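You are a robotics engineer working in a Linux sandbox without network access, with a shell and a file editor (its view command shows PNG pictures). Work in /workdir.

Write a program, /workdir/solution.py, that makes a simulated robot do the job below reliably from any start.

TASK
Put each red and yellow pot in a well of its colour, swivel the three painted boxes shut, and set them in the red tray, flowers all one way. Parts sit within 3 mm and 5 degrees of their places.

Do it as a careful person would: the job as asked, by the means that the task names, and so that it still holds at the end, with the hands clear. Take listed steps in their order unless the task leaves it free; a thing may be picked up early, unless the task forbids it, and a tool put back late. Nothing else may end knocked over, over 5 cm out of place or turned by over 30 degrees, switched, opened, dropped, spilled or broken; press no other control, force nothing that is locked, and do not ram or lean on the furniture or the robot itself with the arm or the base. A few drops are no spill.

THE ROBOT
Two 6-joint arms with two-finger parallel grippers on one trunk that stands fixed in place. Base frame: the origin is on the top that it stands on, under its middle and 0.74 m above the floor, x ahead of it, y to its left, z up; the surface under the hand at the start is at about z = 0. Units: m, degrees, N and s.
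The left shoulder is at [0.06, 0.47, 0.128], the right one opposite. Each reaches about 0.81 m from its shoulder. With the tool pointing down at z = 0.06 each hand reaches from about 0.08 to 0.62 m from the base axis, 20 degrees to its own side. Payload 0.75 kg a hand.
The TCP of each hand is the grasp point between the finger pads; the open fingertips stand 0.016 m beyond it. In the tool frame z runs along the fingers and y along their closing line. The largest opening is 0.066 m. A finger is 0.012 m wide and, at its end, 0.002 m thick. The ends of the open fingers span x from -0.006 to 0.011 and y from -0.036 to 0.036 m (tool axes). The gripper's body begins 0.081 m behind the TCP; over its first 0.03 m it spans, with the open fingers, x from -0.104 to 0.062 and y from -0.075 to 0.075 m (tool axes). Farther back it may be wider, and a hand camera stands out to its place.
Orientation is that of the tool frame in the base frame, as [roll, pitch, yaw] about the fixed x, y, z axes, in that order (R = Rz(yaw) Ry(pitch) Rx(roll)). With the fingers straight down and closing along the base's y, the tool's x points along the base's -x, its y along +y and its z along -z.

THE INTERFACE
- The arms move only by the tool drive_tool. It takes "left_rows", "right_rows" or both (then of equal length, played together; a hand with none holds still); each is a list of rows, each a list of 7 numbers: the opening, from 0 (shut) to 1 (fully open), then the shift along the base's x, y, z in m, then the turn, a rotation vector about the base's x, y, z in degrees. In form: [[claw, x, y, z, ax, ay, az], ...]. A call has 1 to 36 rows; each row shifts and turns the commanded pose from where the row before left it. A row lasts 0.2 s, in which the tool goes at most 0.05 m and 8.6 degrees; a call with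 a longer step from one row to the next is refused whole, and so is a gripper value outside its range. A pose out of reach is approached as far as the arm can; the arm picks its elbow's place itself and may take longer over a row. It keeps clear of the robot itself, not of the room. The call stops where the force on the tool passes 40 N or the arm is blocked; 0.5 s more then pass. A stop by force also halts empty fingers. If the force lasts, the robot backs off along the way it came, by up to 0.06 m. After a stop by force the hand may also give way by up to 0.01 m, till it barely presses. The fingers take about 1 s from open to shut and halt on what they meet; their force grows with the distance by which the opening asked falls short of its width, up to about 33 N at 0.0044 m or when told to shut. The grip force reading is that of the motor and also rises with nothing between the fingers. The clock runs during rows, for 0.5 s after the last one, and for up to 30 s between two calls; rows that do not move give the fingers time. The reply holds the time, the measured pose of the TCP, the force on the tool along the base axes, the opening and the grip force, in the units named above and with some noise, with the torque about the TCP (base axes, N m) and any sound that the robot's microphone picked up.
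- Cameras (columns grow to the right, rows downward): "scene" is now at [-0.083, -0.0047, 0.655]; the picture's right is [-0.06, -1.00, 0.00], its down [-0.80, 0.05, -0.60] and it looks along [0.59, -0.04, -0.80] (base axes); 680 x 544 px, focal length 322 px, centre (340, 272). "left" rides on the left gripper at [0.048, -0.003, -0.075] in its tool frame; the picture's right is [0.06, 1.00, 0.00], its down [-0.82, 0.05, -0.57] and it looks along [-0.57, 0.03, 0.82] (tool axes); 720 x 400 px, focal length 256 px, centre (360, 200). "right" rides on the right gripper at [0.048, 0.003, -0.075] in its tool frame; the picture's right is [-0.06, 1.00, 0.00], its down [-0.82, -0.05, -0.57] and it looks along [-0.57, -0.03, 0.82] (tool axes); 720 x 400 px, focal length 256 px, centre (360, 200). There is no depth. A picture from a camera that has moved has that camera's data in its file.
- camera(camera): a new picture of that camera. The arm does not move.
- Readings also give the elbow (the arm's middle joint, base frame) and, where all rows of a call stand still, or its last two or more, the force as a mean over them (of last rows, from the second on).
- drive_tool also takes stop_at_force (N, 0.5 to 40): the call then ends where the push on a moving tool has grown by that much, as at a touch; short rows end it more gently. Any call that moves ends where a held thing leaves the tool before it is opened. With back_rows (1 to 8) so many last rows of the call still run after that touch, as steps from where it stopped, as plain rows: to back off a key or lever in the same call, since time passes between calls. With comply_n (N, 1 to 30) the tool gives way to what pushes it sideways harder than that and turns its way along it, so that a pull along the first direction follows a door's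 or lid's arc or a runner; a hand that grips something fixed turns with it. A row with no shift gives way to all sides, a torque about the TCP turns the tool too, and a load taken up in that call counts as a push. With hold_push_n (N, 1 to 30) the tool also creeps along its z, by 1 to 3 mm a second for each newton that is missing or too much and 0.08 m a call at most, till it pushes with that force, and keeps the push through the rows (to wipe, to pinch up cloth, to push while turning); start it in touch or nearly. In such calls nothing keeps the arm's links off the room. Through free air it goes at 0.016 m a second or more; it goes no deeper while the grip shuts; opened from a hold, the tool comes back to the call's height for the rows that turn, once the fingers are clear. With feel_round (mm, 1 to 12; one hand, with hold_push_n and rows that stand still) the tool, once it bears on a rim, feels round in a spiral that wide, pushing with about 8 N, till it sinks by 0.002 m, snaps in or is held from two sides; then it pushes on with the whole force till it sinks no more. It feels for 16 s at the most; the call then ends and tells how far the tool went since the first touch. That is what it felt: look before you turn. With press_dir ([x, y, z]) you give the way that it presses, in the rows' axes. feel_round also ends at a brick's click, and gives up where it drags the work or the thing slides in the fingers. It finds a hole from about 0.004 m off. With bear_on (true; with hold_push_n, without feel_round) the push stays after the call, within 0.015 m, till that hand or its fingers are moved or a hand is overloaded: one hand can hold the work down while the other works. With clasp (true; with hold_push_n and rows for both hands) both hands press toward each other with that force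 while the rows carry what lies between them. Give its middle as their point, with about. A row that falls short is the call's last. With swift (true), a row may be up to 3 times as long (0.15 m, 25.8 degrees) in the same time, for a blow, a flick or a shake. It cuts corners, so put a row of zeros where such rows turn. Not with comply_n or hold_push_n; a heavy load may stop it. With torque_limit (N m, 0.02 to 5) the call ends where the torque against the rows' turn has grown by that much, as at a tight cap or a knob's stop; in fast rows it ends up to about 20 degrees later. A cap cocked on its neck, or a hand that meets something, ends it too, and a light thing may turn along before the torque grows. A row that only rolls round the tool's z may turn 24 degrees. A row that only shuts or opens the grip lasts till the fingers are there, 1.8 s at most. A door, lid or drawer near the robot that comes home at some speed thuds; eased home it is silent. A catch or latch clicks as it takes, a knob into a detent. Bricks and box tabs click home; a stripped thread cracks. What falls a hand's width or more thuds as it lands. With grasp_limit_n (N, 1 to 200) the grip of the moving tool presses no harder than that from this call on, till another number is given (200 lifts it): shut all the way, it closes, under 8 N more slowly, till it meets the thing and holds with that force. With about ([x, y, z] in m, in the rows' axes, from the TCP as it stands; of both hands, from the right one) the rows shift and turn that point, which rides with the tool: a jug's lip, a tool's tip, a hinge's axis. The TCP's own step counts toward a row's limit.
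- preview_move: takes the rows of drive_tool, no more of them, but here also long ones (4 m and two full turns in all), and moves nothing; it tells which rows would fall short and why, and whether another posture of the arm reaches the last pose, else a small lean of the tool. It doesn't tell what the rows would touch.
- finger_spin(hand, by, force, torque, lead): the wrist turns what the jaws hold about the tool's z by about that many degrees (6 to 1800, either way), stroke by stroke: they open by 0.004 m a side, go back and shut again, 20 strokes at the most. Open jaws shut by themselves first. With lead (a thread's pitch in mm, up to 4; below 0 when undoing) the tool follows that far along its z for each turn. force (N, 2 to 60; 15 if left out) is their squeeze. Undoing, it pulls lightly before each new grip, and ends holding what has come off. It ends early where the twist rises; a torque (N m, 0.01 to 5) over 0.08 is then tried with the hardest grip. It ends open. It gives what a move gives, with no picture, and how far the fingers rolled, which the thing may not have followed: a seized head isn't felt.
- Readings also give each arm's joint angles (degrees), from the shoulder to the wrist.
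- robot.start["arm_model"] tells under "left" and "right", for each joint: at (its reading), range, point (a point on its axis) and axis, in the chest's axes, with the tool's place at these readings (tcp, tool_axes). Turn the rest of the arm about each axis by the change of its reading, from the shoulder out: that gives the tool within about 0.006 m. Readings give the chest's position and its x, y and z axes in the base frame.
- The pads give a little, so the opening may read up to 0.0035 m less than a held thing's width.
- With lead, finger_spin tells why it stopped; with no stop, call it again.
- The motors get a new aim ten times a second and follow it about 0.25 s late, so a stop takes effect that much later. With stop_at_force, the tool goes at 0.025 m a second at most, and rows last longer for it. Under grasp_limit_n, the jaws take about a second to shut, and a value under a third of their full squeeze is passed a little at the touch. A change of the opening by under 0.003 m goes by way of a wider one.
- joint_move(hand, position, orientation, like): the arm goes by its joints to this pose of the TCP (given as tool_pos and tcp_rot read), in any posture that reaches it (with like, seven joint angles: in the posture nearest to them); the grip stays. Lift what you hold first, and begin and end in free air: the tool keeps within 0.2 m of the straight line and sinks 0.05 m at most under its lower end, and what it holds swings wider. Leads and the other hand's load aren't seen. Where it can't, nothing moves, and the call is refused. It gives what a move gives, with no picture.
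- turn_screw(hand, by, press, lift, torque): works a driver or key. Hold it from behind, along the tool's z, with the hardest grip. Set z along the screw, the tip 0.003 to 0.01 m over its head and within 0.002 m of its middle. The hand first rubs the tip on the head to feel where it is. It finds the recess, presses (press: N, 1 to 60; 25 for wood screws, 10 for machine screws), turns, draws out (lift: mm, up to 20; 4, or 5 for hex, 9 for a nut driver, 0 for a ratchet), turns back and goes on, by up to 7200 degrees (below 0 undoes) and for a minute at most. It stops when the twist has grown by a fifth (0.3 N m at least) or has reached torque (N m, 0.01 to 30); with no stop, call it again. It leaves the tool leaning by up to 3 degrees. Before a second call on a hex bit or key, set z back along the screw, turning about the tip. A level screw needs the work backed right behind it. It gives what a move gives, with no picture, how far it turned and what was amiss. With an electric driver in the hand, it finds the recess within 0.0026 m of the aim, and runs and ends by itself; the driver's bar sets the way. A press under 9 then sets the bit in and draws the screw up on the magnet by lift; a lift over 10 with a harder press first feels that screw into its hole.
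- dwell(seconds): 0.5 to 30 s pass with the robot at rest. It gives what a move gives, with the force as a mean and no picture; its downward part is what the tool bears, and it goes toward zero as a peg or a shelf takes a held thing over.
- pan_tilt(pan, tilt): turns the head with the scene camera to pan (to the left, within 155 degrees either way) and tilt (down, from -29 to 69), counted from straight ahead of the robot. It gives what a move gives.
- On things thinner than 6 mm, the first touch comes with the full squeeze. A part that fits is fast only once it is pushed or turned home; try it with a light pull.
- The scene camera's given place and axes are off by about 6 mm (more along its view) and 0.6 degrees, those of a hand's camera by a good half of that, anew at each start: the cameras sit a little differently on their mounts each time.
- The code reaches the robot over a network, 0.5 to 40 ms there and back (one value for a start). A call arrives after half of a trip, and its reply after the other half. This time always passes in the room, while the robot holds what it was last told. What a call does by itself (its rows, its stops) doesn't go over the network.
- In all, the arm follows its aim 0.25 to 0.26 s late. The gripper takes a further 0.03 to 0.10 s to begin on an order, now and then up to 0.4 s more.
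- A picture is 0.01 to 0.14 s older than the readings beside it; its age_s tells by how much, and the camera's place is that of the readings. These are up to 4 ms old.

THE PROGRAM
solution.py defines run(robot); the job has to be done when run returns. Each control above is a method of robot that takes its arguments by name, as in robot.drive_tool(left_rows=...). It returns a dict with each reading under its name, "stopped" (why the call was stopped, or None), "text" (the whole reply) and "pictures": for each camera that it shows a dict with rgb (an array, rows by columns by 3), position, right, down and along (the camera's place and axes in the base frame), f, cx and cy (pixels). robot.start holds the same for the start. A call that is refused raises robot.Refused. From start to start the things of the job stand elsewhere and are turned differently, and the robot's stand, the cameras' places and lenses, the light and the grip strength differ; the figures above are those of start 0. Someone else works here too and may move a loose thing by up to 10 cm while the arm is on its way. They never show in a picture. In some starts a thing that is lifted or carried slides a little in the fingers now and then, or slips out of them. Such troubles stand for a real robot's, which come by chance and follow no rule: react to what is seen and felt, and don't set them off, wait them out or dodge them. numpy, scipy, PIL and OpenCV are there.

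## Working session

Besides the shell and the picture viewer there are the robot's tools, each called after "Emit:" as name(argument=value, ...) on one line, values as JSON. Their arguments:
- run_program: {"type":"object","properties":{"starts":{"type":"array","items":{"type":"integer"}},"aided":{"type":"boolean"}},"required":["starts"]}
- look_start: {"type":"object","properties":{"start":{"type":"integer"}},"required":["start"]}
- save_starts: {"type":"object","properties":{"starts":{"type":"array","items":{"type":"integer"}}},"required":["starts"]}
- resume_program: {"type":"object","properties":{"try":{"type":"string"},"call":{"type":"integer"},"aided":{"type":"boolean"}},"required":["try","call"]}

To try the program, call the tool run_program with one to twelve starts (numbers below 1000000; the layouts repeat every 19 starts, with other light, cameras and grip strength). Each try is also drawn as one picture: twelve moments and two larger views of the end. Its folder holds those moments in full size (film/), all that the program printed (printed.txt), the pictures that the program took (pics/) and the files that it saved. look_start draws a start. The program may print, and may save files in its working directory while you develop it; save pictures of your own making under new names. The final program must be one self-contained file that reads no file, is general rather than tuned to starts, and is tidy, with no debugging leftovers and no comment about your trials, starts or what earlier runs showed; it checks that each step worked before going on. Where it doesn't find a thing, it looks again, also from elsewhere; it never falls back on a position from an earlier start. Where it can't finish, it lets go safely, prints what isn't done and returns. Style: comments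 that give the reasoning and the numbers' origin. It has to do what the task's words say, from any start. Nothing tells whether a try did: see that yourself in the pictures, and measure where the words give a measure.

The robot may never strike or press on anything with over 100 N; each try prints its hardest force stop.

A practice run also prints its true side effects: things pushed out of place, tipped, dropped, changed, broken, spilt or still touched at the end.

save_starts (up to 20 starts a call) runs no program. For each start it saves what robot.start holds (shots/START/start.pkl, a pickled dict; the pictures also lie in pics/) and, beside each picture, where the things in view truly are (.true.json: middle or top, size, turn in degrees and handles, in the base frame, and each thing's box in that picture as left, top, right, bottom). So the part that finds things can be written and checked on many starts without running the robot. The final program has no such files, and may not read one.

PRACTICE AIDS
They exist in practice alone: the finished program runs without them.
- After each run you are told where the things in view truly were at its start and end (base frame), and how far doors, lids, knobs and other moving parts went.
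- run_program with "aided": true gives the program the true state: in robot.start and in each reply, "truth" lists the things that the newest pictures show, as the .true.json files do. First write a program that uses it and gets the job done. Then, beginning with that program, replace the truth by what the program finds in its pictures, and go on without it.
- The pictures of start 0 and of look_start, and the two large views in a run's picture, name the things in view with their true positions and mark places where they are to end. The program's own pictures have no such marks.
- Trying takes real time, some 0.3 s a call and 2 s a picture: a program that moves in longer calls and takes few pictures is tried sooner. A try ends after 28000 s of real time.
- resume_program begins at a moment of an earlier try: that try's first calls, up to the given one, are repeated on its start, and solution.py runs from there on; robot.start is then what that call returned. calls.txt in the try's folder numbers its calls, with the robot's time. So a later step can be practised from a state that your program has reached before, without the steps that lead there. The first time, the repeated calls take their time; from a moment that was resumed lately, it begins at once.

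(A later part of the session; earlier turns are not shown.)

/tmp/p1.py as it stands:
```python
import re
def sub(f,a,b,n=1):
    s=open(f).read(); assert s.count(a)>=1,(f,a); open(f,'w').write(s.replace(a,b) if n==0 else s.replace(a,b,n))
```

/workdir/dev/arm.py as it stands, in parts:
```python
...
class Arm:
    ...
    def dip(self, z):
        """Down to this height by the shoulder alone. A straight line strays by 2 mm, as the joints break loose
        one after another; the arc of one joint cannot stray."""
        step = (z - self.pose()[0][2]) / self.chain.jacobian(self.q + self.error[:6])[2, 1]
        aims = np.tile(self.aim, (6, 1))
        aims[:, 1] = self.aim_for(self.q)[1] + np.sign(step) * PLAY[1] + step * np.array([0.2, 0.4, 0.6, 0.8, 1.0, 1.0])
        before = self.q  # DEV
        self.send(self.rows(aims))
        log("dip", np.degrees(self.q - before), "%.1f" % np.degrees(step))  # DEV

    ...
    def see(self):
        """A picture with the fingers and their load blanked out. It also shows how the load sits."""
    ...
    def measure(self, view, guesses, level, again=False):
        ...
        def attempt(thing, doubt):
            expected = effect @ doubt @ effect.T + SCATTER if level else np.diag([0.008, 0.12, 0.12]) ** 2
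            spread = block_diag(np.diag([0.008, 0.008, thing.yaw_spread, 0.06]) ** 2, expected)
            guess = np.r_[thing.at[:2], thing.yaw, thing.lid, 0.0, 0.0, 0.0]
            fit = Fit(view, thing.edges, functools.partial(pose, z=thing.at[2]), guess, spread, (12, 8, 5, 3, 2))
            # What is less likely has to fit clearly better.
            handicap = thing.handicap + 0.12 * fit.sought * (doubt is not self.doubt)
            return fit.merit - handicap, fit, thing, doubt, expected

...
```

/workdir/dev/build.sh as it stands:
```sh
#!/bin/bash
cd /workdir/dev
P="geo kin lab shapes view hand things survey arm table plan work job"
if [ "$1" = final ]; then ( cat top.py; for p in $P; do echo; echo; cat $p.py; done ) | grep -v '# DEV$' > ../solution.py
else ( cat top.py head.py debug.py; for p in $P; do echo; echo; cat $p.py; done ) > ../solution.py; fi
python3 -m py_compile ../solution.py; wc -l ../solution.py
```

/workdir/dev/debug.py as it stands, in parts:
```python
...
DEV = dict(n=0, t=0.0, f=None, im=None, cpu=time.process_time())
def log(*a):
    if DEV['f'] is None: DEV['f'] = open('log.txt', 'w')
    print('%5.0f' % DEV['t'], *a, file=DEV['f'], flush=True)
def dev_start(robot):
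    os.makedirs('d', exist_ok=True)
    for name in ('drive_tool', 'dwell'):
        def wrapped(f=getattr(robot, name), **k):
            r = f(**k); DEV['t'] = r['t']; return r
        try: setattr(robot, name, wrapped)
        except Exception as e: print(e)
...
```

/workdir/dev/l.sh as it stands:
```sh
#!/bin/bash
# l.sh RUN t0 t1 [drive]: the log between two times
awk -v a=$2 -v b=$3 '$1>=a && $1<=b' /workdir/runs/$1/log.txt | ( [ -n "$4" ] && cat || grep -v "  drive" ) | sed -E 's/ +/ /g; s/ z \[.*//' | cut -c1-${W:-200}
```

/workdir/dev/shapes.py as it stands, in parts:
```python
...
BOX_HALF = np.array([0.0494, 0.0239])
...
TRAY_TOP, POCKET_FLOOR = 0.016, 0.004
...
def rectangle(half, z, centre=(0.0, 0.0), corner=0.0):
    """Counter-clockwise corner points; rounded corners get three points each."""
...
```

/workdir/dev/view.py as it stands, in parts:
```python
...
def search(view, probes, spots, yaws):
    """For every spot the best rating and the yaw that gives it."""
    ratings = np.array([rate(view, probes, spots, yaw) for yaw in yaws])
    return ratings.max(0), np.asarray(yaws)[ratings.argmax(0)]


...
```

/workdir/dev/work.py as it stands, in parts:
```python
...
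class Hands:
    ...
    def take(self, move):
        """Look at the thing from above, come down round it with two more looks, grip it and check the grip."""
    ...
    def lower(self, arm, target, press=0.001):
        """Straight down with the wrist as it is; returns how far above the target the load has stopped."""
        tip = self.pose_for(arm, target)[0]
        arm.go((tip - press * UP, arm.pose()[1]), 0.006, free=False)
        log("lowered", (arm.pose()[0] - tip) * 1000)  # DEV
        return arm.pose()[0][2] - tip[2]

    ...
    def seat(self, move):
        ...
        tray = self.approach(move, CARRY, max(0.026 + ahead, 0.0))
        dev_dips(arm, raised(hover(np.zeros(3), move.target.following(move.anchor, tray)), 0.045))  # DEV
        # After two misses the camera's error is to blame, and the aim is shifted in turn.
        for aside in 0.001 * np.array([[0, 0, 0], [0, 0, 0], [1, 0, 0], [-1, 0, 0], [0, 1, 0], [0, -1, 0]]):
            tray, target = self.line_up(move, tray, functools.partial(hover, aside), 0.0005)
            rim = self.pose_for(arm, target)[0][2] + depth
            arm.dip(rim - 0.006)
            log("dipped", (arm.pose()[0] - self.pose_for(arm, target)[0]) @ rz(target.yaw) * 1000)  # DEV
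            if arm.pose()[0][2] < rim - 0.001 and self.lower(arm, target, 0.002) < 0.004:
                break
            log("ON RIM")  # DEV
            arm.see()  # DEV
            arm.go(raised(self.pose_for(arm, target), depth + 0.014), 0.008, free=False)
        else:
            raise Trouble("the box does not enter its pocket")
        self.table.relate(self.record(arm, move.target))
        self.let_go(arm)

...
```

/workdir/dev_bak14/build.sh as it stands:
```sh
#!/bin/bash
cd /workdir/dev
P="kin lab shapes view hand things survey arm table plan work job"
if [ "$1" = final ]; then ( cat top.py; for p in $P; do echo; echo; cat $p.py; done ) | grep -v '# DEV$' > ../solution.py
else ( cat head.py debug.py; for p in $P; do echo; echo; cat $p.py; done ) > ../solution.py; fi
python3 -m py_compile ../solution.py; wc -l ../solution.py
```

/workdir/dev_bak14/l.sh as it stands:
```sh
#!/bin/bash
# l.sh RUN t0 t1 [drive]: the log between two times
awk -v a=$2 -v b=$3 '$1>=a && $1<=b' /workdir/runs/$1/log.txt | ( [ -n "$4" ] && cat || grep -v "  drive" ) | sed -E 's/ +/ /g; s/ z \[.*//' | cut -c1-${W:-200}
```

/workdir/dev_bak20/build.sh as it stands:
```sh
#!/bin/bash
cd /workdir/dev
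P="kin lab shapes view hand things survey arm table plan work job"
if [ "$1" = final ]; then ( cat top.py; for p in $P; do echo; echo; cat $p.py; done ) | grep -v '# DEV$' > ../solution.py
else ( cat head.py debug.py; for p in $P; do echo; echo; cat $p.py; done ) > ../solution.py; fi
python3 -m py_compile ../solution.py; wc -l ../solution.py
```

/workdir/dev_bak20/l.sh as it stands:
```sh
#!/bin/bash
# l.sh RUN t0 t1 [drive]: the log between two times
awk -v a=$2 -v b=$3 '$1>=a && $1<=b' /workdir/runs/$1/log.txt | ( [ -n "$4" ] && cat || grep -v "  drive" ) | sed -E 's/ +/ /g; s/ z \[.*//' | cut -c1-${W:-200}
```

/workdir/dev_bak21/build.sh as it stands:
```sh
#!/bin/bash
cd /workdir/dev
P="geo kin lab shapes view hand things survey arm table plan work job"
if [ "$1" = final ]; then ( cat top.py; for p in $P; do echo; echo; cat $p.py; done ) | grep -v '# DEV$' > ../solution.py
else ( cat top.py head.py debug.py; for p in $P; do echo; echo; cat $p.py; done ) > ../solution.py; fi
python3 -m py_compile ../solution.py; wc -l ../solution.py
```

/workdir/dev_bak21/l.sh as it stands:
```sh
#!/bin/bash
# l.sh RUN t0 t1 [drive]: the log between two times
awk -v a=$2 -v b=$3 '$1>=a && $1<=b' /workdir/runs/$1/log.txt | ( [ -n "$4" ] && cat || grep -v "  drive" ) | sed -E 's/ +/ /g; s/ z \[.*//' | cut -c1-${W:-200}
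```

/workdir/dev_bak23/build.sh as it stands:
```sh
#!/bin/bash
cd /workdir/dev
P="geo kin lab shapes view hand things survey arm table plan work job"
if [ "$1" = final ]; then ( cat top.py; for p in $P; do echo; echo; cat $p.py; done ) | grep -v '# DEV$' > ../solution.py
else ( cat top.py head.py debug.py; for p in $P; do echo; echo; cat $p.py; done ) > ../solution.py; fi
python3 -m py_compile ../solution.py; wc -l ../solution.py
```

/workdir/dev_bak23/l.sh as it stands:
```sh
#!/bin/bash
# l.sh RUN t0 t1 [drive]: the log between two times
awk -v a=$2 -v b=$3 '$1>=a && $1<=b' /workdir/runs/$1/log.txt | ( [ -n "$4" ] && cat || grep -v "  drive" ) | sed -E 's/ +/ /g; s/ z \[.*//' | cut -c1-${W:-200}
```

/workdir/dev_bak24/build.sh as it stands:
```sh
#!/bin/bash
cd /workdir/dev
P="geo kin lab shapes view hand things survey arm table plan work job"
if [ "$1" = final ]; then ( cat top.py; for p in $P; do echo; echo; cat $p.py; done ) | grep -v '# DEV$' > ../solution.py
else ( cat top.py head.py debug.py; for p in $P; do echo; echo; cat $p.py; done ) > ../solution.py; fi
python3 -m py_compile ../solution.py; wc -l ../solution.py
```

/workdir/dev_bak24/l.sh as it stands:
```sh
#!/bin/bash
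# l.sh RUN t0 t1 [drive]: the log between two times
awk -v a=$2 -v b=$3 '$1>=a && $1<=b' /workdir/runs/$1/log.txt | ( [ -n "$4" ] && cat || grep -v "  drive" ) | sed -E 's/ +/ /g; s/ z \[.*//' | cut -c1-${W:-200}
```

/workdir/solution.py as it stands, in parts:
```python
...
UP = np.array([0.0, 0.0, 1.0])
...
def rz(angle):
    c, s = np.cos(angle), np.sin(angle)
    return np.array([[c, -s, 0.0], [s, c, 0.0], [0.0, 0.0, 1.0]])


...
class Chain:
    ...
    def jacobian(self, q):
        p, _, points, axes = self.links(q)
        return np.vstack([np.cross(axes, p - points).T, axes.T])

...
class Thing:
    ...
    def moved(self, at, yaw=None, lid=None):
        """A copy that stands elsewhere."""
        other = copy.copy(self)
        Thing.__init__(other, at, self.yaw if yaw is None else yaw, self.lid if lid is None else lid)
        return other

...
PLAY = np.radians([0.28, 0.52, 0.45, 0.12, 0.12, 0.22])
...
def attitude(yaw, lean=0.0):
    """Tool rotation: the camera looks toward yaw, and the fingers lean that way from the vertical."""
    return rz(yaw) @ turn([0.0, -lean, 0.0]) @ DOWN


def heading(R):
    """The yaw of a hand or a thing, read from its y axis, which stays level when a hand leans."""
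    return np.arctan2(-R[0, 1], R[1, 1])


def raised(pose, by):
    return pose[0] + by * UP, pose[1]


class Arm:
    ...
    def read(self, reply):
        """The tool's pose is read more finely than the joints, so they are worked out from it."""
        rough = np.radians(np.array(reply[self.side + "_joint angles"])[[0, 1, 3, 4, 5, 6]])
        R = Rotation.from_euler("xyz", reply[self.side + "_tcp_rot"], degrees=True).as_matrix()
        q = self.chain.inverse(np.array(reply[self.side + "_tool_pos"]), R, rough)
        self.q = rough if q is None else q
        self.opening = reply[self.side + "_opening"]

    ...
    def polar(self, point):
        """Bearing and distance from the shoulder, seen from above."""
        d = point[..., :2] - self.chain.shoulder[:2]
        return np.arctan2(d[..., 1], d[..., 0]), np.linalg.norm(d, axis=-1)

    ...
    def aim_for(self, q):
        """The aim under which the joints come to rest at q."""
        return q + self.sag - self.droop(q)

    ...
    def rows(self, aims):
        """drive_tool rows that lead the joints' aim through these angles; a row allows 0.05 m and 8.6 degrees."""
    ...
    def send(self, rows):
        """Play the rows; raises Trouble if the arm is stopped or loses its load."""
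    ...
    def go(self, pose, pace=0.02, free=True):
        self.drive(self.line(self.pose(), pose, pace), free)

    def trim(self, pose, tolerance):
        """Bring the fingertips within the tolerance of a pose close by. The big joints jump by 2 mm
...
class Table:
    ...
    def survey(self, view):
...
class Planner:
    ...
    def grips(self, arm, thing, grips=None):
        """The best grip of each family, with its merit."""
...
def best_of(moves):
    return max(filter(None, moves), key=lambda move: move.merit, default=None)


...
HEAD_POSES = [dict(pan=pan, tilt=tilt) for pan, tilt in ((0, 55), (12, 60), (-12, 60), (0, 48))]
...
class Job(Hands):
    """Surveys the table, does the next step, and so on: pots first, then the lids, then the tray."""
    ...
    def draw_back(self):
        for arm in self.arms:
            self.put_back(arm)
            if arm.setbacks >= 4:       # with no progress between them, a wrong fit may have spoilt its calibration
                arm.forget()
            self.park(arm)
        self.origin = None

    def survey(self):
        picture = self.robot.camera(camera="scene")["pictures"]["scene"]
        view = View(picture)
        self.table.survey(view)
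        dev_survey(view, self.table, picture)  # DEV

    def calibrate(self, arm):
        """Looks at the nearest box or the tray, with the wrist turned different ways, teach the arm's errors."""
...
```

```bash
cd /workdir/dev; W=230 ./l.sh 025_start1038 255 300 d
```

```text
 255 drive 4 [ 1.3 -1.5 1.1] [ 0.2 0.1 0.1 -0.1 -0.2 0.2] sag [-0.1 0.5 0.2 -0.8 -0.6 0.8]
 255 fit #37 yellow pot share 0.93 n 69 [ 450.5 -300.2 -0.1 0. 0.5 0. -0. 0.3 0.1 0. ]
 257 drive 2 [-1.1 1.4 0.4] [-0.1 0.1 -0. -0.7 0.1 0.9] sag [ 0.1 0.5 0.3 -0.9 -0.7 1. ]
 257 fit #38 yellow pot share 0.88 n 69 [ 450.8 -300.7 -0.1 0. -0.3 0.1 0.2 0.3 0.1 0. ]
 258 drive 1 [-1.6 -0.2 -0.9] [-0.1 -0. -0. -0.8 -0.2 0.9] sag [ 0.1 0.6 0.3 -1.1 -0.7 1.3]
 259 gripped yellow pot 0.0317 [-1.7 0.2 1. ] [3. 0.1 4.6]
 259 travel right [130.9 188.4 64.3] yaw 70 room 0.016
 269 drive 41 [ 1.4 -1.6 3.7] [-0.2 0.4 -0.1 1.3 -0.5 -1.3] sag [ 0. 0.6 0.3 -1.4 -0.8 1.6]
 269 fit #39 hold yellow pot share 0.92 n 57 [ 0.4 -0.4 1.5 -0.3 -0.4 0. 0. ]
 269 fit #39 box share 0.96 n 234 [155.7 179.3 11.5 130. 3.8 0.3 -0.1 0.1 0.2 0.1]
 269 offset [ 2. -12.3 -2.7] 1.0
 271 drive 4 [ 1.4 -1. -9.1] [ 0.2 -0.7 -0.2 -0.2 0.3 0.2] sag [-0.1 0.9 0.2 -0.4 -1.2 0.6]
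 271 fit #40 hold yellow pot share 0.83 n 50 [ 0.6 0.2 -0.8 0.9 0.1 -0. 0. ]
 271 fit #40 box share 0.63 n 74 [155.4 187.6 11.5 130.2 -0.2 -0.1 0.1 0.1 0.2 0.2]
 273 drive 2 [ 1.3 0.2 -3.9] [ 0.1 -0.4 0.1 0.1 0.1 -0.1] sag [-0.1 0.6 0.1 -0.4 -1.1 0.6]
 274 drive 1 [ 0.1 -0.8 -5.6] [ 0. -0.5 -0.1 0. 0.1 -0.2] sag [-0. 0.5 0.2 -0.4 -1. 0.6]
 275 drive 1 [ 0.1 0.9 -3.1] [ 0. -0.3 0. -0.1 0.4 -0.1] sag [-0. 0.3 0.1 -0.4 -1. 0.6]
 276 drive 1 [-0.4 -1.5 -2.9] [ 0. -0.2 -0.1 -0.3 -0.3 0.2] sag [-0. 0.2 0.1 -0.4 -0.9 0.5]
 278 drive 2 [-0.1 1.6 8.7] [ 0. 0.8 -0.2 -0.1 0.3 0.2] sag [ 0. 0.2 0.1 -0.5 -1. 0.6]
 278 lowered [-0.1 1.6 7.7]
 278 TROUBLE the yellow pot did not enter its well 
 278 travel right [ 451.3 -300.4 31.6] yaw 0 room 0.016
 288 drive 41 [0.1 1.4 2.4] [ 0. 0.4 -0.1 -0.3 0.3 -0. ] sag [ 0. 0.2 0.1 -0.5 -1. 0.6]
 288 fit #41 hold yellow pot share 0.82 n 50 [-0.2 -0.1 0.4 -0.4 -0. 0. 0. ]
 290 drive 2 [-0.1 -0.2 3.2] [ 0.1 0.5 -0.1 -0.7 -0.1 1.2] sag [ 0. 0.5 0. -0.8 -0.7 0.6]
 291 drive 3 [-0. 0.6 0.4] [ 0. 0.1 -0. -0.4 0.2 0.4] sag [ 0. 0.7 0. -1. -0.7 1. ]
 291 lowered [-0. 0.6 -0.6]
 294 drive 4 [1.5 1. 0.6] [-0. -0.2 0.4 -0. -0.1 -0. ] sag [ 0. 0.7 0. -1. -0.7 1. ]
 294 travel right [ 260. -470. 250.] yaw -0 room 0.016
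 298 drive 13 [ 2.7 -2.7 1.5] [-0. -0.5 0.6 0.8 -0.1 -1.3] sag [ 0. 0.7 0. -1. -0.7 1. ]
 298 SURVEY #42 cpu 115 b(153,193,11,l130R|0.97 0.73) b(382,267,140,l131R|0.96 0.72) b(622,-232,146,l132RY|0.79 0.53) y(457,-46|0.99 0.97) y(451,-306|0.98 0.96) t(331,21,5|0.00 0.00)
 298 STEP look_into [153.4 192.6] left 
 298 travel left [153.4 192.6 85. ] yaw -79 room 0.016
```

```bash
cd /workdir/dev; cp /workdir/dev_bak24/work.py /workdir/dev_bak24/debug.py .; ./build.sh; cp ../solution.py /tmp/sol_dev24.py; cat >> ../solution.py <<'E'


def run(robot):
    dev_start(robot)
    job = Job(robot); rng = np.random.default_rng(int(abs(robot.start["left_tool_pos"][0]) * 1e4))
    robot.pan_tilt(**HEAD_POSES[0])
    for arm in job.arms:
        job.draw_back(); job.survey(); job.calibrate(arm)
    job.draw_back(); job.survey()
    for arm in job.arms:
        move = best_of(job.planner.move(arm, b, job.planner.grips(arm, b), [(0.0, b.moved(b.at))]) for b in job.table.boxes)
        if move is None: continue
        try: job.take(move)
        except Trouble as t: print(t); job.draw_back(); job.survey(); continue
        arm.go(raised(arm.pose(), 0.09))
        for n in range(48):
            v = n % 4
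            b, r = -arm.sign * rng.uniform(0.85, 1.05), rng.uniform(0.42, 0.52)
            pose = np.r_[arm.chain.shoulder[:2] + r * rz(b)[:2, 0], 0.075], attitude(b + arm.sign * rng.uniform(0.3, 1.6))
            arm.go((pose[0] + 0.03 * UP - 0.012 * rz(heading(pose[1]))[:, 0], pose[1]), 0.02); arm.go(pose, 0.012); arm.trim(pose, 0.0005)
            if v in (1, 3): arm.read(robot.dwell(seconds=1.0))
            p0, q0, slope = arm.pose()[0], arm.q, arm.slope(); out = rz(arm.polar(p0)[0])
            step = (pose[0][2] - 0.010 - p0[2]) / arm.chain.jacobian(arm.q + arm.error[:6])[2, 1]
            goal = arm.aim_for(arm.q)[1] + np.sign(step) * PLAY[1]
            if v < 2: ramp = goal + step * np.array([0.2, 0.4, 0.6, 0.6])
            else: ramp = np.linspace(arm.aim[1], goal + 0.6 * step, 15)[1:]
            aims = np.tile(arm.aim, (len(ramp), 1)); aims[:, 1] = ramp
            arm.send(arm.rows(aims)); p = arm.pose()[0]
            log('EXP', v, arm.side, 'off', (p - pose[0] - slope * (pose[0][2] - p[2])) @ out * 10000, 'dz %.1f' % ((pose[0][2] - p[2]) * 1000), 'dq', np.degrees(arm.q - q0) * 10)
        job.draw_back(); job.survey()
E
```

```text
2348 ../solution.py
```

Emit:
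run_program(starts=[1013,1029,1041])

```text
start 1013: the program ran to its end; ended at 1074 s after 649 calls; force stops 0; side effects: none; picture: runs/026_start1013/film.png
truly, at the start (base frame, m): red gift tray middle [0.327, 0.006, 0.008], turned -89.0 degrees; painted pine box middle [0.131, 0.297, 0.013], turned 92.0 degrees; yellow pot middle [0.431, -0.055, 0.009], turned -70.0 degrees; red pot middle [0.141, -0.129, 0.009], turned 153.0 degrees; painted pine box middle [0.296, 0.204, 0.013], turned -122.0 degrees; yellow pot middle [0.536, -0.241, 0.009], turned -6.0 degrees; red pot middle [0.089, -0.199, 0.009], turned -83.0 degrees; painted pine box middle [0.147, -0.02, 0.013], turned -123.0 degrees; yellow pot middle [0.394, -0.155, 0.009], turned -148.0 degrees; red pot middle [0.283, -0.158, 0.009], turned 9.0 degrees; painted swivel lid middle [0.198, 0.052, 0.03], turned to 130.0 degrees (shut 0.0, open 135.0); painted swivel lid middle [0.344, 0.278, 0.03], turned to 130.0 degrees (shut 0.0, open 135.0); gift set leaflet middle [0.585, 0.02, 0.133], turned -90.0 degrees; painted swivel lid middle [0.131, 0.208, 0.03], turned to 130.0 degrees (shut 0.0, open 135.0); brass top nut middle [0.248, -0.43, 0.023], turned -90.0 degrees; short lamp arm middle [0.338, -0.515, 0.012], turned -88.0 degrees
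truly, at the end (base frame, m): red gift tray middle [0.327, 0.006, 0.008], turned -89.0 degrees; painted pine box middle [0.131, 0.297, 0.013], turned 92.0 degrees; yellow pot middle [0.431, -0.055, 0.009], turned -70.0 degrees; red pot middle [0.141, -0.129, 0.009], turned 153.0 degrees; painted pine box middle [0.296, 0.204, 0.013], turned -122.0 degrees; yellow pot middle [0.536, -0.241, 0.009], turned -6.0 degrees; red pot middle [0.089, -0.199, 0.009], turned -83.0 degrees; painted pine box middle [0.146, -0.019, 0.013], turned -124.0 degrees; yellow pot middle [0.394, -0.155, 0.009], turned -148.0 degrees; red pot middle [0.283, -0.158, 0.009], turned 9.0 degrees; green bead middle [0.243, -0.505, 0.028], turned -90.0 degrees; brass top nut middle [0.248, -0.43, 0.023], turned -90.0 degrees; short lamp arm middle [0.338, -0.515, 0.012], turned -88.0 degrees; red bead middle [0.243, -0.585, 0.02], turned -90.0 degrees; long lamp arm middle [0.413, -0.525, 0.012], turned -88.0 degrees; painted swivel lid middle [0.344, 0.278, 0.03], turned to 130.0 degrees (shut 0.0, open 135.0)
truly, parts that move: painted swivel lid turns from 0 (shut) to 135 (open) degrees: 130 at the start, 130 to 130 on the way, 130 at the end; painted swivel lid turns from 0 (shut) to 135 (open) degrees: 130 at the start, 130 to 130 on the way, 130 at the end; painted swivel lid turns from 0 (shut) to 135 (open) degrees: 130 at the start, 130 to 130 on the way, 130 at the end; painted swivel lid turns from 0 (shut) to 135 (open) degrees: 130 at the start, 130 to 130.3 on the way, 130 at the end; painted swivel lid turns from 0 (shut) to 135 (open) degrees: 130 at the start, 130 to 130 on the way, 130 at the end; painted swivel lid turns from 0 (shut) to 135 (open) degrees: 130 at the start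, 130 to 130 on the way, 130 at the end; painted swivel lid turns from 0 (shut) to 135 (open) degrees: 130 at the start, 130 to 130 on the way, 130 at the end; painted swivel lid turns from 0 (shut) to 135 (open) degrees: 130 at the start, 130 to 130 on the way, 130 at the end

start 1029: the program ran to its end; ended at 1039 s after 622 calls; force stops 0; side effects: none; picture: runs/026_start1029/film.png
truly, at the start (base frame, m): red gift tray middle [0.322, 0.072, 0.008], turned -79.0 degrees; painted pine box middle [0.142, 0.178, 0.013], turned 20.0 degrees; yellow pot middle [0.491, 0.111, 0.009], turned -1.0 degrees; red pot middle [0.381, -0.271, 0.009], turned -11.0 degrees; painted pine box middle [0.338, 0.307, 0.013], turned 89.0 degrees; yellow pot middle [0.469, 0.039, 0.009], turned -31.0 degrees; red pot middle [0.472, -0.056, 0.009], turned -58.0 degrees; painted pine box middle [0.124, -0.148, 0.013], turned 55.0 degrees; yellow pot middle [0.142, 0.05, 0.009], turned -96.0 degrees; red pot middle [0.217, -0.153, 0.009], turned -128.0 degrees; painted swivel lid middle [0.334, 0.218, 0.03], turned to 130.0 degrees (shut 0.0, open 135.0); gift set leaflet middle [0.633, 0.063, 0.133], turned -91.0 degrees; painted swivel lid middle [0.058, 0.15, 0.03], turned to 130.0 degrees (shut 0.0, open 135.0); painted swivel lid middle [0.072, -0.219, 0.03], turned to 130.0 degrees (shut 0.0, open 135.0); brass top nut middle [0.298, -0.38, 0.023], turned -90.0 degrees; green bead middle [0.293, -0.455, 0.028], turned -90.0 degrees
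truly, at the end (base frame, m): red gift tray middle [0.322, 0.072, 0.008], turned -79.0 degrees; painted pine box middle [0.142, 0.178, 0.013], turned 20.0 degrees; yellow pot middle [0.491, 0.111, 0.009], turned -1.0 degrees; red pot middle [0.381, -0.271, 0.009], turned -11.0 degrees; painted pine box middle [0.337, 0.307, 0.013], turned 89.0 degrees; yellow pot middle [0.469, 0.039, 0.009], turned -31.0 degrees; red pot middle [0.472, -0.056, 0.009], turned -58.0 degrees; painted pine box middle [0.124, -0.15, 0.013], turned 56.0 degrees; yellow pot middle [0.142, 0.05, 0.009], turned -96.0 degrees; red pot middle [0.217, -0.153, 0.009], turned -128.0 degrees; green bead middle [0.293, -0.455, 0.028], turned -90.0 degrees; red bead middle [0.293, -0.535, 0.02], turned -90.0 degrees; brass top nut middle [0.298, -0.38, 0.023], turned -90.0 degrees; short lamp arm middle [0.388, -0.465, 0.012], turned -88.0 degrees; long lamp arm middle [0.463, -0.475, 0.012], turned -88.0 degrees; painted swivel lid middle [0.333, 0.219, 0.03], turned to 129.9 degrees (shut 0.0, open 135.0)
truly, parts that move: painted swivel lid turns from 0 (shut) to 135 (open) degrees: 130 at the start, 130 to 130 on the way, 130 at the end; painted swivel lid turns from 0 (shut) to 135 (open) degrees: 130 at the start, 130 to 130 on the way, 130 at the end; painted swivel lid turns from 0 (shut) to 135 (open) degrees: 130 at the start, 130 to 130 on the way, 130 at the end; painted swivel lid turns from 0 (shut) to 135 (open) degrees: 130 at the start, 129.9 to 130 on the way, 129.9 at the end; painted swivel lid turns from 0 (shut) to 135 (open) degrees: 130 at the start, 130 to 130 on the way, 130 at the end; painted swivel lid turns from 0 (shut) to 135 (open) degrees: 130 at the start, 130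 to 130 on the way, 130 at the end; painted swivel lid turns from 0 (shut) to 135 (open) degrees: 130 at the start, 130 to 130 on the way, 130 at the end; painted swivel lid turns from 0 (shut) to 135 (open) degrees: 130 at the start, 130 to 130 on the way, 130 at the end

start 1041: the program crashed; ended at 907 s after 542 calls; force stops 0; side effects: none; picture: runs/026_start1041/film.png
truly, at the start (base frame, m): red gift tray middle [0.329, 0.08, 0.008], turned 176.0 degrees; painted pine box middle [0.102, 0.276, 0.013], turned -18.0 degrees; yellow pot middle [0.08, 0.161, 0.009], turned -154.0 degrees; red pot middle [0.322, 0.199, 0.009], turned 99.0 degrees; painted pine box middle [0.259, 0.318, 0.013], turned -109.0 degrees; yellow pot middle [0.29, -0.086, 0.009], turned 101.0 degrees; red pot middle [0.204, -0.09, 0.009], turned -54.0 degrees; painted pine box middle [0.332, -0.177, 0.013], turned 98.0 degrees; yellow pot middle [0.244, -0.186, 0.009], turned -124.0 degrees; red pot middle [0.072, -0.063, 0.009], turned -149.0 degrees; long lamp arm middle [0.413, -0.425, 0.012], turned -88.0 degrees; short lamp arm middle [0.338, -0.415, 0.012], turned -88.0 degrees; red bead middle [0.243, -0.485, 0.02], turned -90.0 degrees; gift set leaflet middle [0.559, 0.187, 0.133], turned -91.0 degrees; green bead middle [0.243, -0.405, 0.028], turned -90.0 degrees; painted swivel lid middle [0.29, 0.401, 0.03], turned to 130.0 degrees (shut 0.0, open 135.0)
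truly, at the end (base frame, m): red gift tray middle [0.329, 0.08, 0.008], turned 176.0 degrees; painted pine box middle [0.103, 0.28, 0.013], turned -18.0 degrees; yellow pot middle [0.08, 0.161, 0.009], turned -154.0 degrees; red pot middle [0.322, 0.199, 0.009], turned 99.0 degrees; painted pine box middle [0.259, 0.318, 0.013], turned -109.0 degrees; yellow pot middle [0.309, -0.083, 0.009], turned 112.0 degrees; red pot middle [0.204, -0.09, 0.009], turned -54.0 degrees; painted pine box middle [0.449, -0.095, 0.013], turned -9.0 degrees; yellow pot middle [0.244, -0.186, 0.009], turned -124.0 degrees; red pot middle [0.072, -0.063, 0.009], turned -149.0 degrees; painted swivel lid middle [0.361, -0.081, 0.03], turned to 132.6 degrees (shut 0.0, open 135.0); painted swivel lid middle [0.29, 0.401, 0.03], turned to 130.0 degrees (shut 0.0, open 135.0); gift set leaflet middle [0.559, 0.187, 0.133], turned -91.0 degrees; brass top nut middle [0.248, -0.33, 0.023], turned -90.0 degrees; short lamp arm middle [0.338, -0.415, 0.012], turned -88.0 degrees; long lamp arm middle [0.413, -0.425, 0.012], turned -88.0 degrees
truly, parts that move: painted swivel lid turns from 0 (shut) to 135 (open) degrees: 130 at the start, 130 to 130.8 on the way, 130 at the end; painted swivel lid turns from 0 (shut) to 135 (open) degrees: 130 at the start, 130 to 130 on the way, 130 at the end; painted swivel lid turns from 0 (shut) to 135 (open) degrees: 130 at the start, 130 to 130 on the way, 130 at the end; painted swivel lid turns from 0 (shut) to 135 (open) degrees: 130 at the start, 130 to 130 on the way, 130 at the end; painted swivel lid turns from 0 (shut) to 135 (open) degrees: 130 at the start, 130 to 130 on the way, 130 at the end; painted swivel lid turns from 0 (shut)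 to 135 (open) degrees: 130 at the start, 130 to 130 on the way, 130 at the end; painted swivel lid turns from 0 (shut) to 135 (open) degrees: 130 at the start, 130 to 130 on the way, 130 at the end; painted swivel lid turns from 0 (shut) to 135 (open) degrees: 130 at the start, 130 to 130 on the way, 130 at the end
Traceback (most recent call last):
  File "solution.py", line 2368, in run
    arm.go((pose[0] + 0.03 * UP - 0.012 * rz(heading(pose[1]))[:, 0], pose[1]), 0.02); arm.go(pose, 0.012); arm.trim(pose, 0.0005)
                                                                                       ~~~~~~^^^^^^^^^^^^^
  File "solution.py", line 1080, in go
    self.drive(self.line(self.pose(), pose, pace), free)
    ~~~~~~~~~~^^^^^^^^^^^^^^^^^^^^^^^^^^^^^^^^^^^^^^^^^^
  File "solution.py", line 1073, in drive
    self.send(self.rows(aims + [aims[-1], aims[-1] - lead]))
    ~~~~~~~~~^^^^^^^^^^^^^^^^^^^^^^^^^^^^^^^^^^^^^^^^^^^^^^^
  File "solution.py", line 1049, in send
    raise Trouble("the %s slipped out of the %s hand" % (load.name, self.side))
<run_path>.Trouble: the box slipped out of the right hand
```

```bash
cd /workdir/dev; ./build.sh; cd ../runs; python3 - <<'E'
import glob,re,numpy as np
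np.set_printoptions(precision=2,suppress=True,linewidth=200)
R=[]
for f in sorted(glob.glob('/workdir/runs/026_start*/log.txt')):
    for l in open(f):
        m=re.search(r'EXP (\d) (\w+) off \[(.*?)\] dz (\S+) dq \[(.*?)\]',l)
        if m: R.append(np.r_[int(m[1]),m[2]=='left',np.array(m[3].split(),float)/10,float(m[4]),np.array(m[5].split(),float)])
R=np.array(R)
for v in range(4):
    S=R[R[:,0]==v]
    print(v,len(S),'off',S[:,2:4].mean(0),S[:,2:4].std(0),'>1mm %.2f'%(np.abs(S[:,2:4]).max(1)>1).mean(),'dz %.1f %.1f'%(S[:,5].mean(),S[:,5].std()),'dq',S[:,6:].mean(0),S[:,6:].std(0))
E
tail -8 026_start1041/log.txt | cut -c1-300
```

```text
2348 ../solution.py
0 69 off [0.32 0.05] [0.85 0.38] >1mm 0.33 dz 4.6 1.4 dq [-0.03  7.07 -0.04  0.03 -0.74  0.19] [0.29 1.91 0.9  1.38 2.71 1.03]
1 68 off [0.37 0.03] [0.64 0.32] >1mm 0.18 dz 4.2 1.3 dq [-0.07  6.67  0.15  0.17 -1.45 -0.11] [0.25 1.66 0.77 1.24 2.11 0.62]
2 68 off [0.07 0.  ] [0.73 0.41] >1mm 0.25 dz 4.8 1.3 dq [-0.06  7.37 -0.09  0.35 -0.11 -0.16] [0.31 1.58 1.49 1.27 2.48 0.58]
3 68 off [0.08 0.08] [0.77 0.37] >1mm 0.18 dz 4.7 1.3 dq [-0.09  7.13  0.09  0.39 -0.42 -0.1 ] [0.25 2.01 1.66 1.06 2.62 0.79]
  896   drive 4 [-2.1 -0.8  2.8] [-0.1  0.5 -0.2 -0.1 -0.3  0.1] sag [ 0.2 -2.5  4.1  0.1 -2.2  0.3]
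  897   drive 1 [-0.8 -1.   0.8] [-0.1  0.3 -0.3  0.1 -0.  -0.1] sag [ 0.1 -2.3  4.   0.  -2.3  0.3]
  898   drive 1 [-0.8 -0.7  0.1] [ 0.   0.   0.  -0.  -0.3  0. ] sag [ 0.1 -2.2  3.9  0.  -2.3  0.3]
  899   drive 1 [ 0.5  0.3 -0.1] [-0.   0.  -0.1  0.1  0.2  0.1] sag [ 0.1 -2.2  3.9  0.  -2.4  0.3]
  900   drive 1 [-0.2  1.3  0.3] [ 0.   0.   0.  -0.3  0.2  0.1] sag [ 0.1 -2.2  3.9  0.  -2.3  0.3]
  902 EXP 0 right off [5.9 1.2 0. ] dz 4.4 dq [ 0.4  6.8  0.3 -3.2  0.3  1.2]
  904   drive 6 [1.9 3.4 2.6] [-0.1 -0.8  2.   0.1 -1.1 -0.7] sag [ 0.1 -2.2  3.9 -0.1 -2.2  0.4]
  905 STOP right t: 905.3 | left_tool_pos: [0.2753, 0.4682, 0.26] | left_tcp_rot: [178.7, -1.2, -179.4] | left_wrist_force: [-0.2, -1.3, -0.3] | left_moment: [0.04, 0.0, -0.01] | left_opening: 0.0659 | left_finger_force: 0.1 | left_joint angles: [1.7, -26.0, 0.0, 109.1, -1.3, 98.2, 2.0] | left_elbow
```

```bash
cd /workdir/runs; for s in 1013 1029 1041; do echo == $s; grep " drive" 026_start$s/log.txt | awk 'NR%28==0' | sed -E 's/^ *([0-9]+) .*sag/\1/; s/ +/ /g' | tr '\n' ' '; echo; done; grep -n "gripped\|STOP" 026_start1041/log.txt | cut -c1-150
```

```text
== 1013
96 [ 0.2 0.5 0.5 0.1 -1.3 0.2] 148 [ 0.2 0.5 0.7 -0.1 -1.4 0.4] 204 [ 0.4 0.4 1.1 0. -1.8 0.6] 265 [ 0.7 0.4 1.2 0.2 -1.6 0.7] 324 [ 1. 0.4 1.1 0.1 -1.9 1. ] 387 [ 1.1 0.2 1.4 -0. -1.6 1. ] 450 [ 1.2 -0.2 1.1 -0. -1.2 1.3] 507 [ 1.4 -0. 1.6 0.1 -1.9 1.4] 580 [-0. 0.5 0.1 0.2 -0.9 0.1] 639 [-0.1 0.6 0.3 0.2 -1.1 -0.1] 701 [ 0.3 0.6 0.4 0.2 -1.2 0.3] 757 [ 0.5 0.4 0.7 0.4 -1.2 0.4] 812 [ 0.6 0.4 0.6 0.4 -1.3 0.7] 873 [ 0.5 0.4 0.9 -0. -1.1 0.9] 933 [ 1.1 0.5 0.6 0.2 -0.9 1.2] 991 [ 1.3 0.6 0.2 0.4 -0.6 1.1] 1051 [ 1.3 0.7 0.5 0.3 -0.9 1.3] 
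== 1029
94 [ 0.1 0.3 0.3 0.1 -1.1 0.1] 154 [ 0.1 0. 0.8 0.2 -1.3 0.1] 221 [ 0.1 -0.3 1.1 0. -1.2 0.3] 284 [ 0.4 -0.7 1.8 -0. -1.5 0.4] 342 [ 0.2 -1.1 2.3 0.1 -1.7 0.2] 396 [ 0.3 -1.4 2.9 0. -2.2 0.5] 462 [ 0.4 -1.6 3.6 0.2 -2.2 0.2] 535 [-0.4 -1.7 3. -0.1 -1.6 -0.1] 600 [ 0.1 0.8 0.7 0. -1.6 -0. ] 660 [ 0.3 1. 0.6 -0. -1.7 0.3] 722 [ 0.5 0.6 1. -0. -1.9 0.4] 781 [ 0.7 1. 0.6 -0.1 -1.8 0.7] 841 [ 1. 0.6 1.2 -0.1 -2.2 0.7] 900 [ 1.2 0.6 1.4 -0.3 -2.5 1.2] 956 [ 1.4 1. 1. -0.2 -2. 1.3] 1013 [ 1.7 0.9 1. -0.4 -2.2 1.6] 
== 1041
87 [-0.1 0.5 0.4 -0. -1.2 0.1] 163 [ 0.1 -0.4 1.4 0.1 -1.5 0.1] 218 [ 0.2 -0.3 1.7 0. -1.7 0.3] 279 [-0. -0.7 2.9 0.1 -2.1 0. ] 339 [ 0.3 -0.6 2.6 0.2 -2. 0.5] 395 [ 0.4 -0.5 2.6 0.3 -2. 0.7] 456 [ 0.9 -0.7 2.4 0.1 -1.8 1.1] 506 [ 0.7 -0.8 3.2 0.2 -2.1 0.9] 584 [ 0.2 0.2 0.3 0.1 -0.9 0.1] 644 [ 0.1 -0.1 0.7 0. -1.1 0.1] 708 [ 0.2 -1. 1.8 -0. -1.5 0.3] 772 [-0. -1.6 2.3 0.1 -1.3 0. ] 831 [ 0.1 -1.7 3. 0.1 -2. 0.2] 886 [ 0.2 -2.1 4.2 -0.1 -2.8 0.3] 
39:   50 gripped box 0.0468 [-0.4  1.1  2.1] [-14.3   0.   16.2]
327:  562 gripped box 0.0471 [-1.2  1.6  1.8] [-15.1   0.   15.8]
520:  905 STOP right t: 905.3 | left_tool_pos: [0.2753, 0.4682, 0.26] | left_tcp_rot: [178.7, -1.2, -179.4] | left_wrist_force: [-0.2, -1.3, -0.3] | l
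```

```bash
cd /workdir/runs; python3 - <<'E'
import glob,re,numpy as np
np.set_printoptions(precision=1,suppress=True,linewidth=200)
for f in sorted(glob.glob('/workdir/runs/02[45]_start*/log.txt')):
    L=open(f).read().split('\n'); P={'left':[],'right':[]}; M={'left':[],'right':[]}
    for i,l in enumerate(L[:-1]):
        m=re.search(r'travel (\w+) \[\s*2(59|60)\S* +\S+ +250',l)
        d=re.search(r'drive \d+ \[(.*?)\] \[(.*?)\] sag \[(.*?)\]',L[i+1])
        if m and d: P[m[1]].append(np.array(d[2].split(),float)+np.array(d[3].split(),float))
    print(f[14:27],*[(s[0],len(P[s]),str(np.mean(P[s][-2:],0)-np.mean(P[s][:2],0))) for s in P])
E
```

```text
024_start1026 ('l', 9, '[-0.1 -0.1  0.  -0.1  0.1 -0. ]') ('r', 12, '[-0.1  0.2 -0.2 -0.1  0.1 -0.3]')
024_start1027 ('l', 14, '[ 0.1  0.2 -0.1  0.   0.   0. ]') ('r', 8, '[ 0.2  0.2 -0.2 -0.2 -0.1  0.2]')
024_start1029 ('l', 17, '[ 0.6 -0.1  0.3 -0.  -0.1  0.6]') ('r', 9, '[ 0.4 -0.   0.5 -0.1 -0.2  0.3]')
024_start1032 ('l', 14, '[ 0.2  0.2  0.1 -0.1 -0.2  0.4]') ('r', 9, '[ 0.3  0.3 -0.2 -0.2 -0.2 -0. ]')
024_start1034 ('l', 14, '[-0.8  0.6 -0.9  0.2  0.2 -0.9]') ('r', 8, '[-0.2  0.2 -0.4  0.   0.  -0.3]')
024_start1035 ('l', 16, '[-0.2 -0.3  0.7  0.2 -0.4 -0.4]') ('r', 8, '[ 0.   0.1 -0.1 -0.   0.2 -0.3]')
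024_start1037 ('l', 11, '[-0.4  0.   0.3 -0.2 -0.3 -0.4]') ('r', 10, '[ 0.5 -0.1 -0.2 -0.2  0.1  0.4]')
024_start1038 ('l', 14, '[-0.2 -0.1  0.1 -0.4 -0.2 -0.5]') ('r', 8, '[ 0.3  0.3 -0.4 -0.2  0.1  0.1]')
024_start1039 ('l', 18, '[-0.2  0.1 -0.1 -0.1 -0.1  0.2]') ('r', 7, '[ 0.1  0.1  0.  -0.1 -0.  -0.2]')
024_start1040 ('l', 13, '[-0.3 -0.1  0.2  0.  -0.1 -0. ]') ('r', 7, '[ 0.3 -0.1 -0.2  0.  -0.1  0.4]')
024_start1041 ('l', 14, '[-0.2 -0.1  0.4  0.2 -0.2 -0.2]') ('r', 6, '[-0.1  0.1 -0.2 -0.   0.2 -0.2]')
024_start1042 ('l', 16, '[ 0.2  0.2  0.2  0.  -0.6  0.2]') ('r', 6, '[ 0.   0.2 -0.2 -0.1  0.1 -0.5]')
025_start1013 ('l', 12, '[-0.3 -0.   0.3  0.1 -0.2 -0.1]') ('r', 9, '[-0.2 -0.   0.1 -0.2  0.  -0.5]')
025_start1029 ('l', 16, '[-0.2 -0.2  0.1 -0.2  0.6 -0.4]') ('r', 7, '[ 0.2 -0.2  0.  -0.   0.   0.1]')
025_start1034 ('l', 14, '[-0.6  0.2 -0.5  0.   0.5 -0.6]') ('r', 8, '[ 0.3 -0.3 -0.1  0.1  0.   0.5]')
025_start1038 ('l', 13, '[-0.3 -0.1 -0.6 -0.3  0.5 -0.4]') ('r', 9, '[-0.  -0.2  0.2  0.   0.  -0.1]')
```

```bash
cd /workdir/dev; python3 - <<'E'
exec(open('/tmp/p1.py').read())
sub('arm.py','''        one after another; the arc of one joint cannot stray."""
        step = (z - self.pose()[0][2]) / self.chain.jacobian(self.q + self.error[:6])[2, 1]
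        aims = np.tile(self.aim, (6, 1))
        aims[:, 1] = self.aim_for(self.q)[1] + np.sign(step) * PLAY[1] + step * np.array([0.2, 0.4, 0.6, 0.8, 1.0, 1.0])
''','''        one after another; the arc of one joint keeps true, unless a jerk shakes the wrist loose. So the arm
        first rests for four rows, and then sinks by half a millimetre a row."""
        step = (z - self.pose()[0][2]) / self.chain.jacobian(self.q + self.error[:6])[2, 1]
        goal = self.aim_for(self.q)[1] + np.sign(step) * PLAY[1] + step
        aims = np.tile(self.aim, (25, 1))
        aims[:, 1] += (goal - self.aim[1]) * np.clip(np.arange(-3, 22) / 20, 0.0, 1.0)
''')
sub('arm.py','''            # What is less likely has to fit clearly better.
            handicap = thing.handicap + 0.12 * fit.sought * (doubt is not self.doubt)
''','''            # What is less likely has to fit clearly better. A thing seen again is expected within about 2 mm.
            handicap = thing.handicap + 0.12 * fit.sought * (doubt is not self.doubt)
            handicap += again * np.sum((fit.x[:2] - guesses[0].at[:2]) ** 2) / 0.002 ** 2
''')
sub('work.py','''            if arm.pose()[0][2] < rim - 0.001 and self.lower(arm, target, 0.002) < 0.004:
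                break
            log("ON RIM")  # DEV
            arm.see()  # DEV
''','''            if arm.pose()[0][2] < rim - 0.001:
                self.lower(arm, target, 0.002)
            # With one end on the rim, the box pivots between the pads and lets the hand sink; a picture shows that.
            arm.see()
            tip, R = arm.pose()
            corners = tip + (rectangle(BOX_HALF, 0.0) @ arm.hold[0].T + arm.hold[1]) @ R.T
            log("corners", (corners[:, 2] - POCKET_FLOOR) * 1000)  # DEV
            if corners[:, 2].max() < TRAY_TOP - 0.004:
                break
            log("ON RIM")  # DEV
''')
E
./build.sh; cat t_hand.py | head -60
```

```text
2357 ../solution.py
import sys,json,os,re,glob; os.chdir('/tmp'); exec(open('/workdir/solution.py').read())
class Rb: pass
_A={}
def hand(run,n):
    """arm and view as they were at picture n"""
    r=pickle.load(open(f'/workdir/runs/{run}/d/{int(n):03d}.pkl','rb')); pic=dict(r['pic'],rgb=cv2.imdecode(r['png'],1))
    if r['side'] not in _A:
        rb=Rb(); rb.start=pickle.load(open('/workdir/shots/0/start.pkl','rb')); _A[r['side']]=Arm(rb,r['side'])
    a=copy.copy(_A[r['side']]); a.q,a.error,a.doubt,a.opening,a.mount,a.optics=r['q'],r['error'].copy(),r['doubt'],r['opening'],r['mount'],r['optics']; a.shift=np.zeros(3)
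    tip,R=a.pose(); a.shift=r['place']-(tip+R@(a.mount-TIP))
    v=View(pic,r['place'],r['axes'])
    for side in (-1,1): v.hide(v.pixel((finger_outline(a.opening,side)-a.mount)@a.optics.T),4)
    os.makedirs('d',exist_ok=True); DEV['n']=int(n); DEV['im']=np.ascontiguousarray(pic['rgb'][...,::-1]).copy(); DEV['name']='/tmp/d/%03d'%int(n)
    return a,v,r
def fits(run):
    for l in open(f'/workdir/runs/{run}/log.txt'):
        m=re.match(r'\s*\d+\s+fit #(\d+) (.*) share (\S+) n (\d+) \[(.*)\]',l)
        if m: yield int(m[1]),m[2],float(m[3]),int(m[4]),np.array(m[5].split(),float)
```

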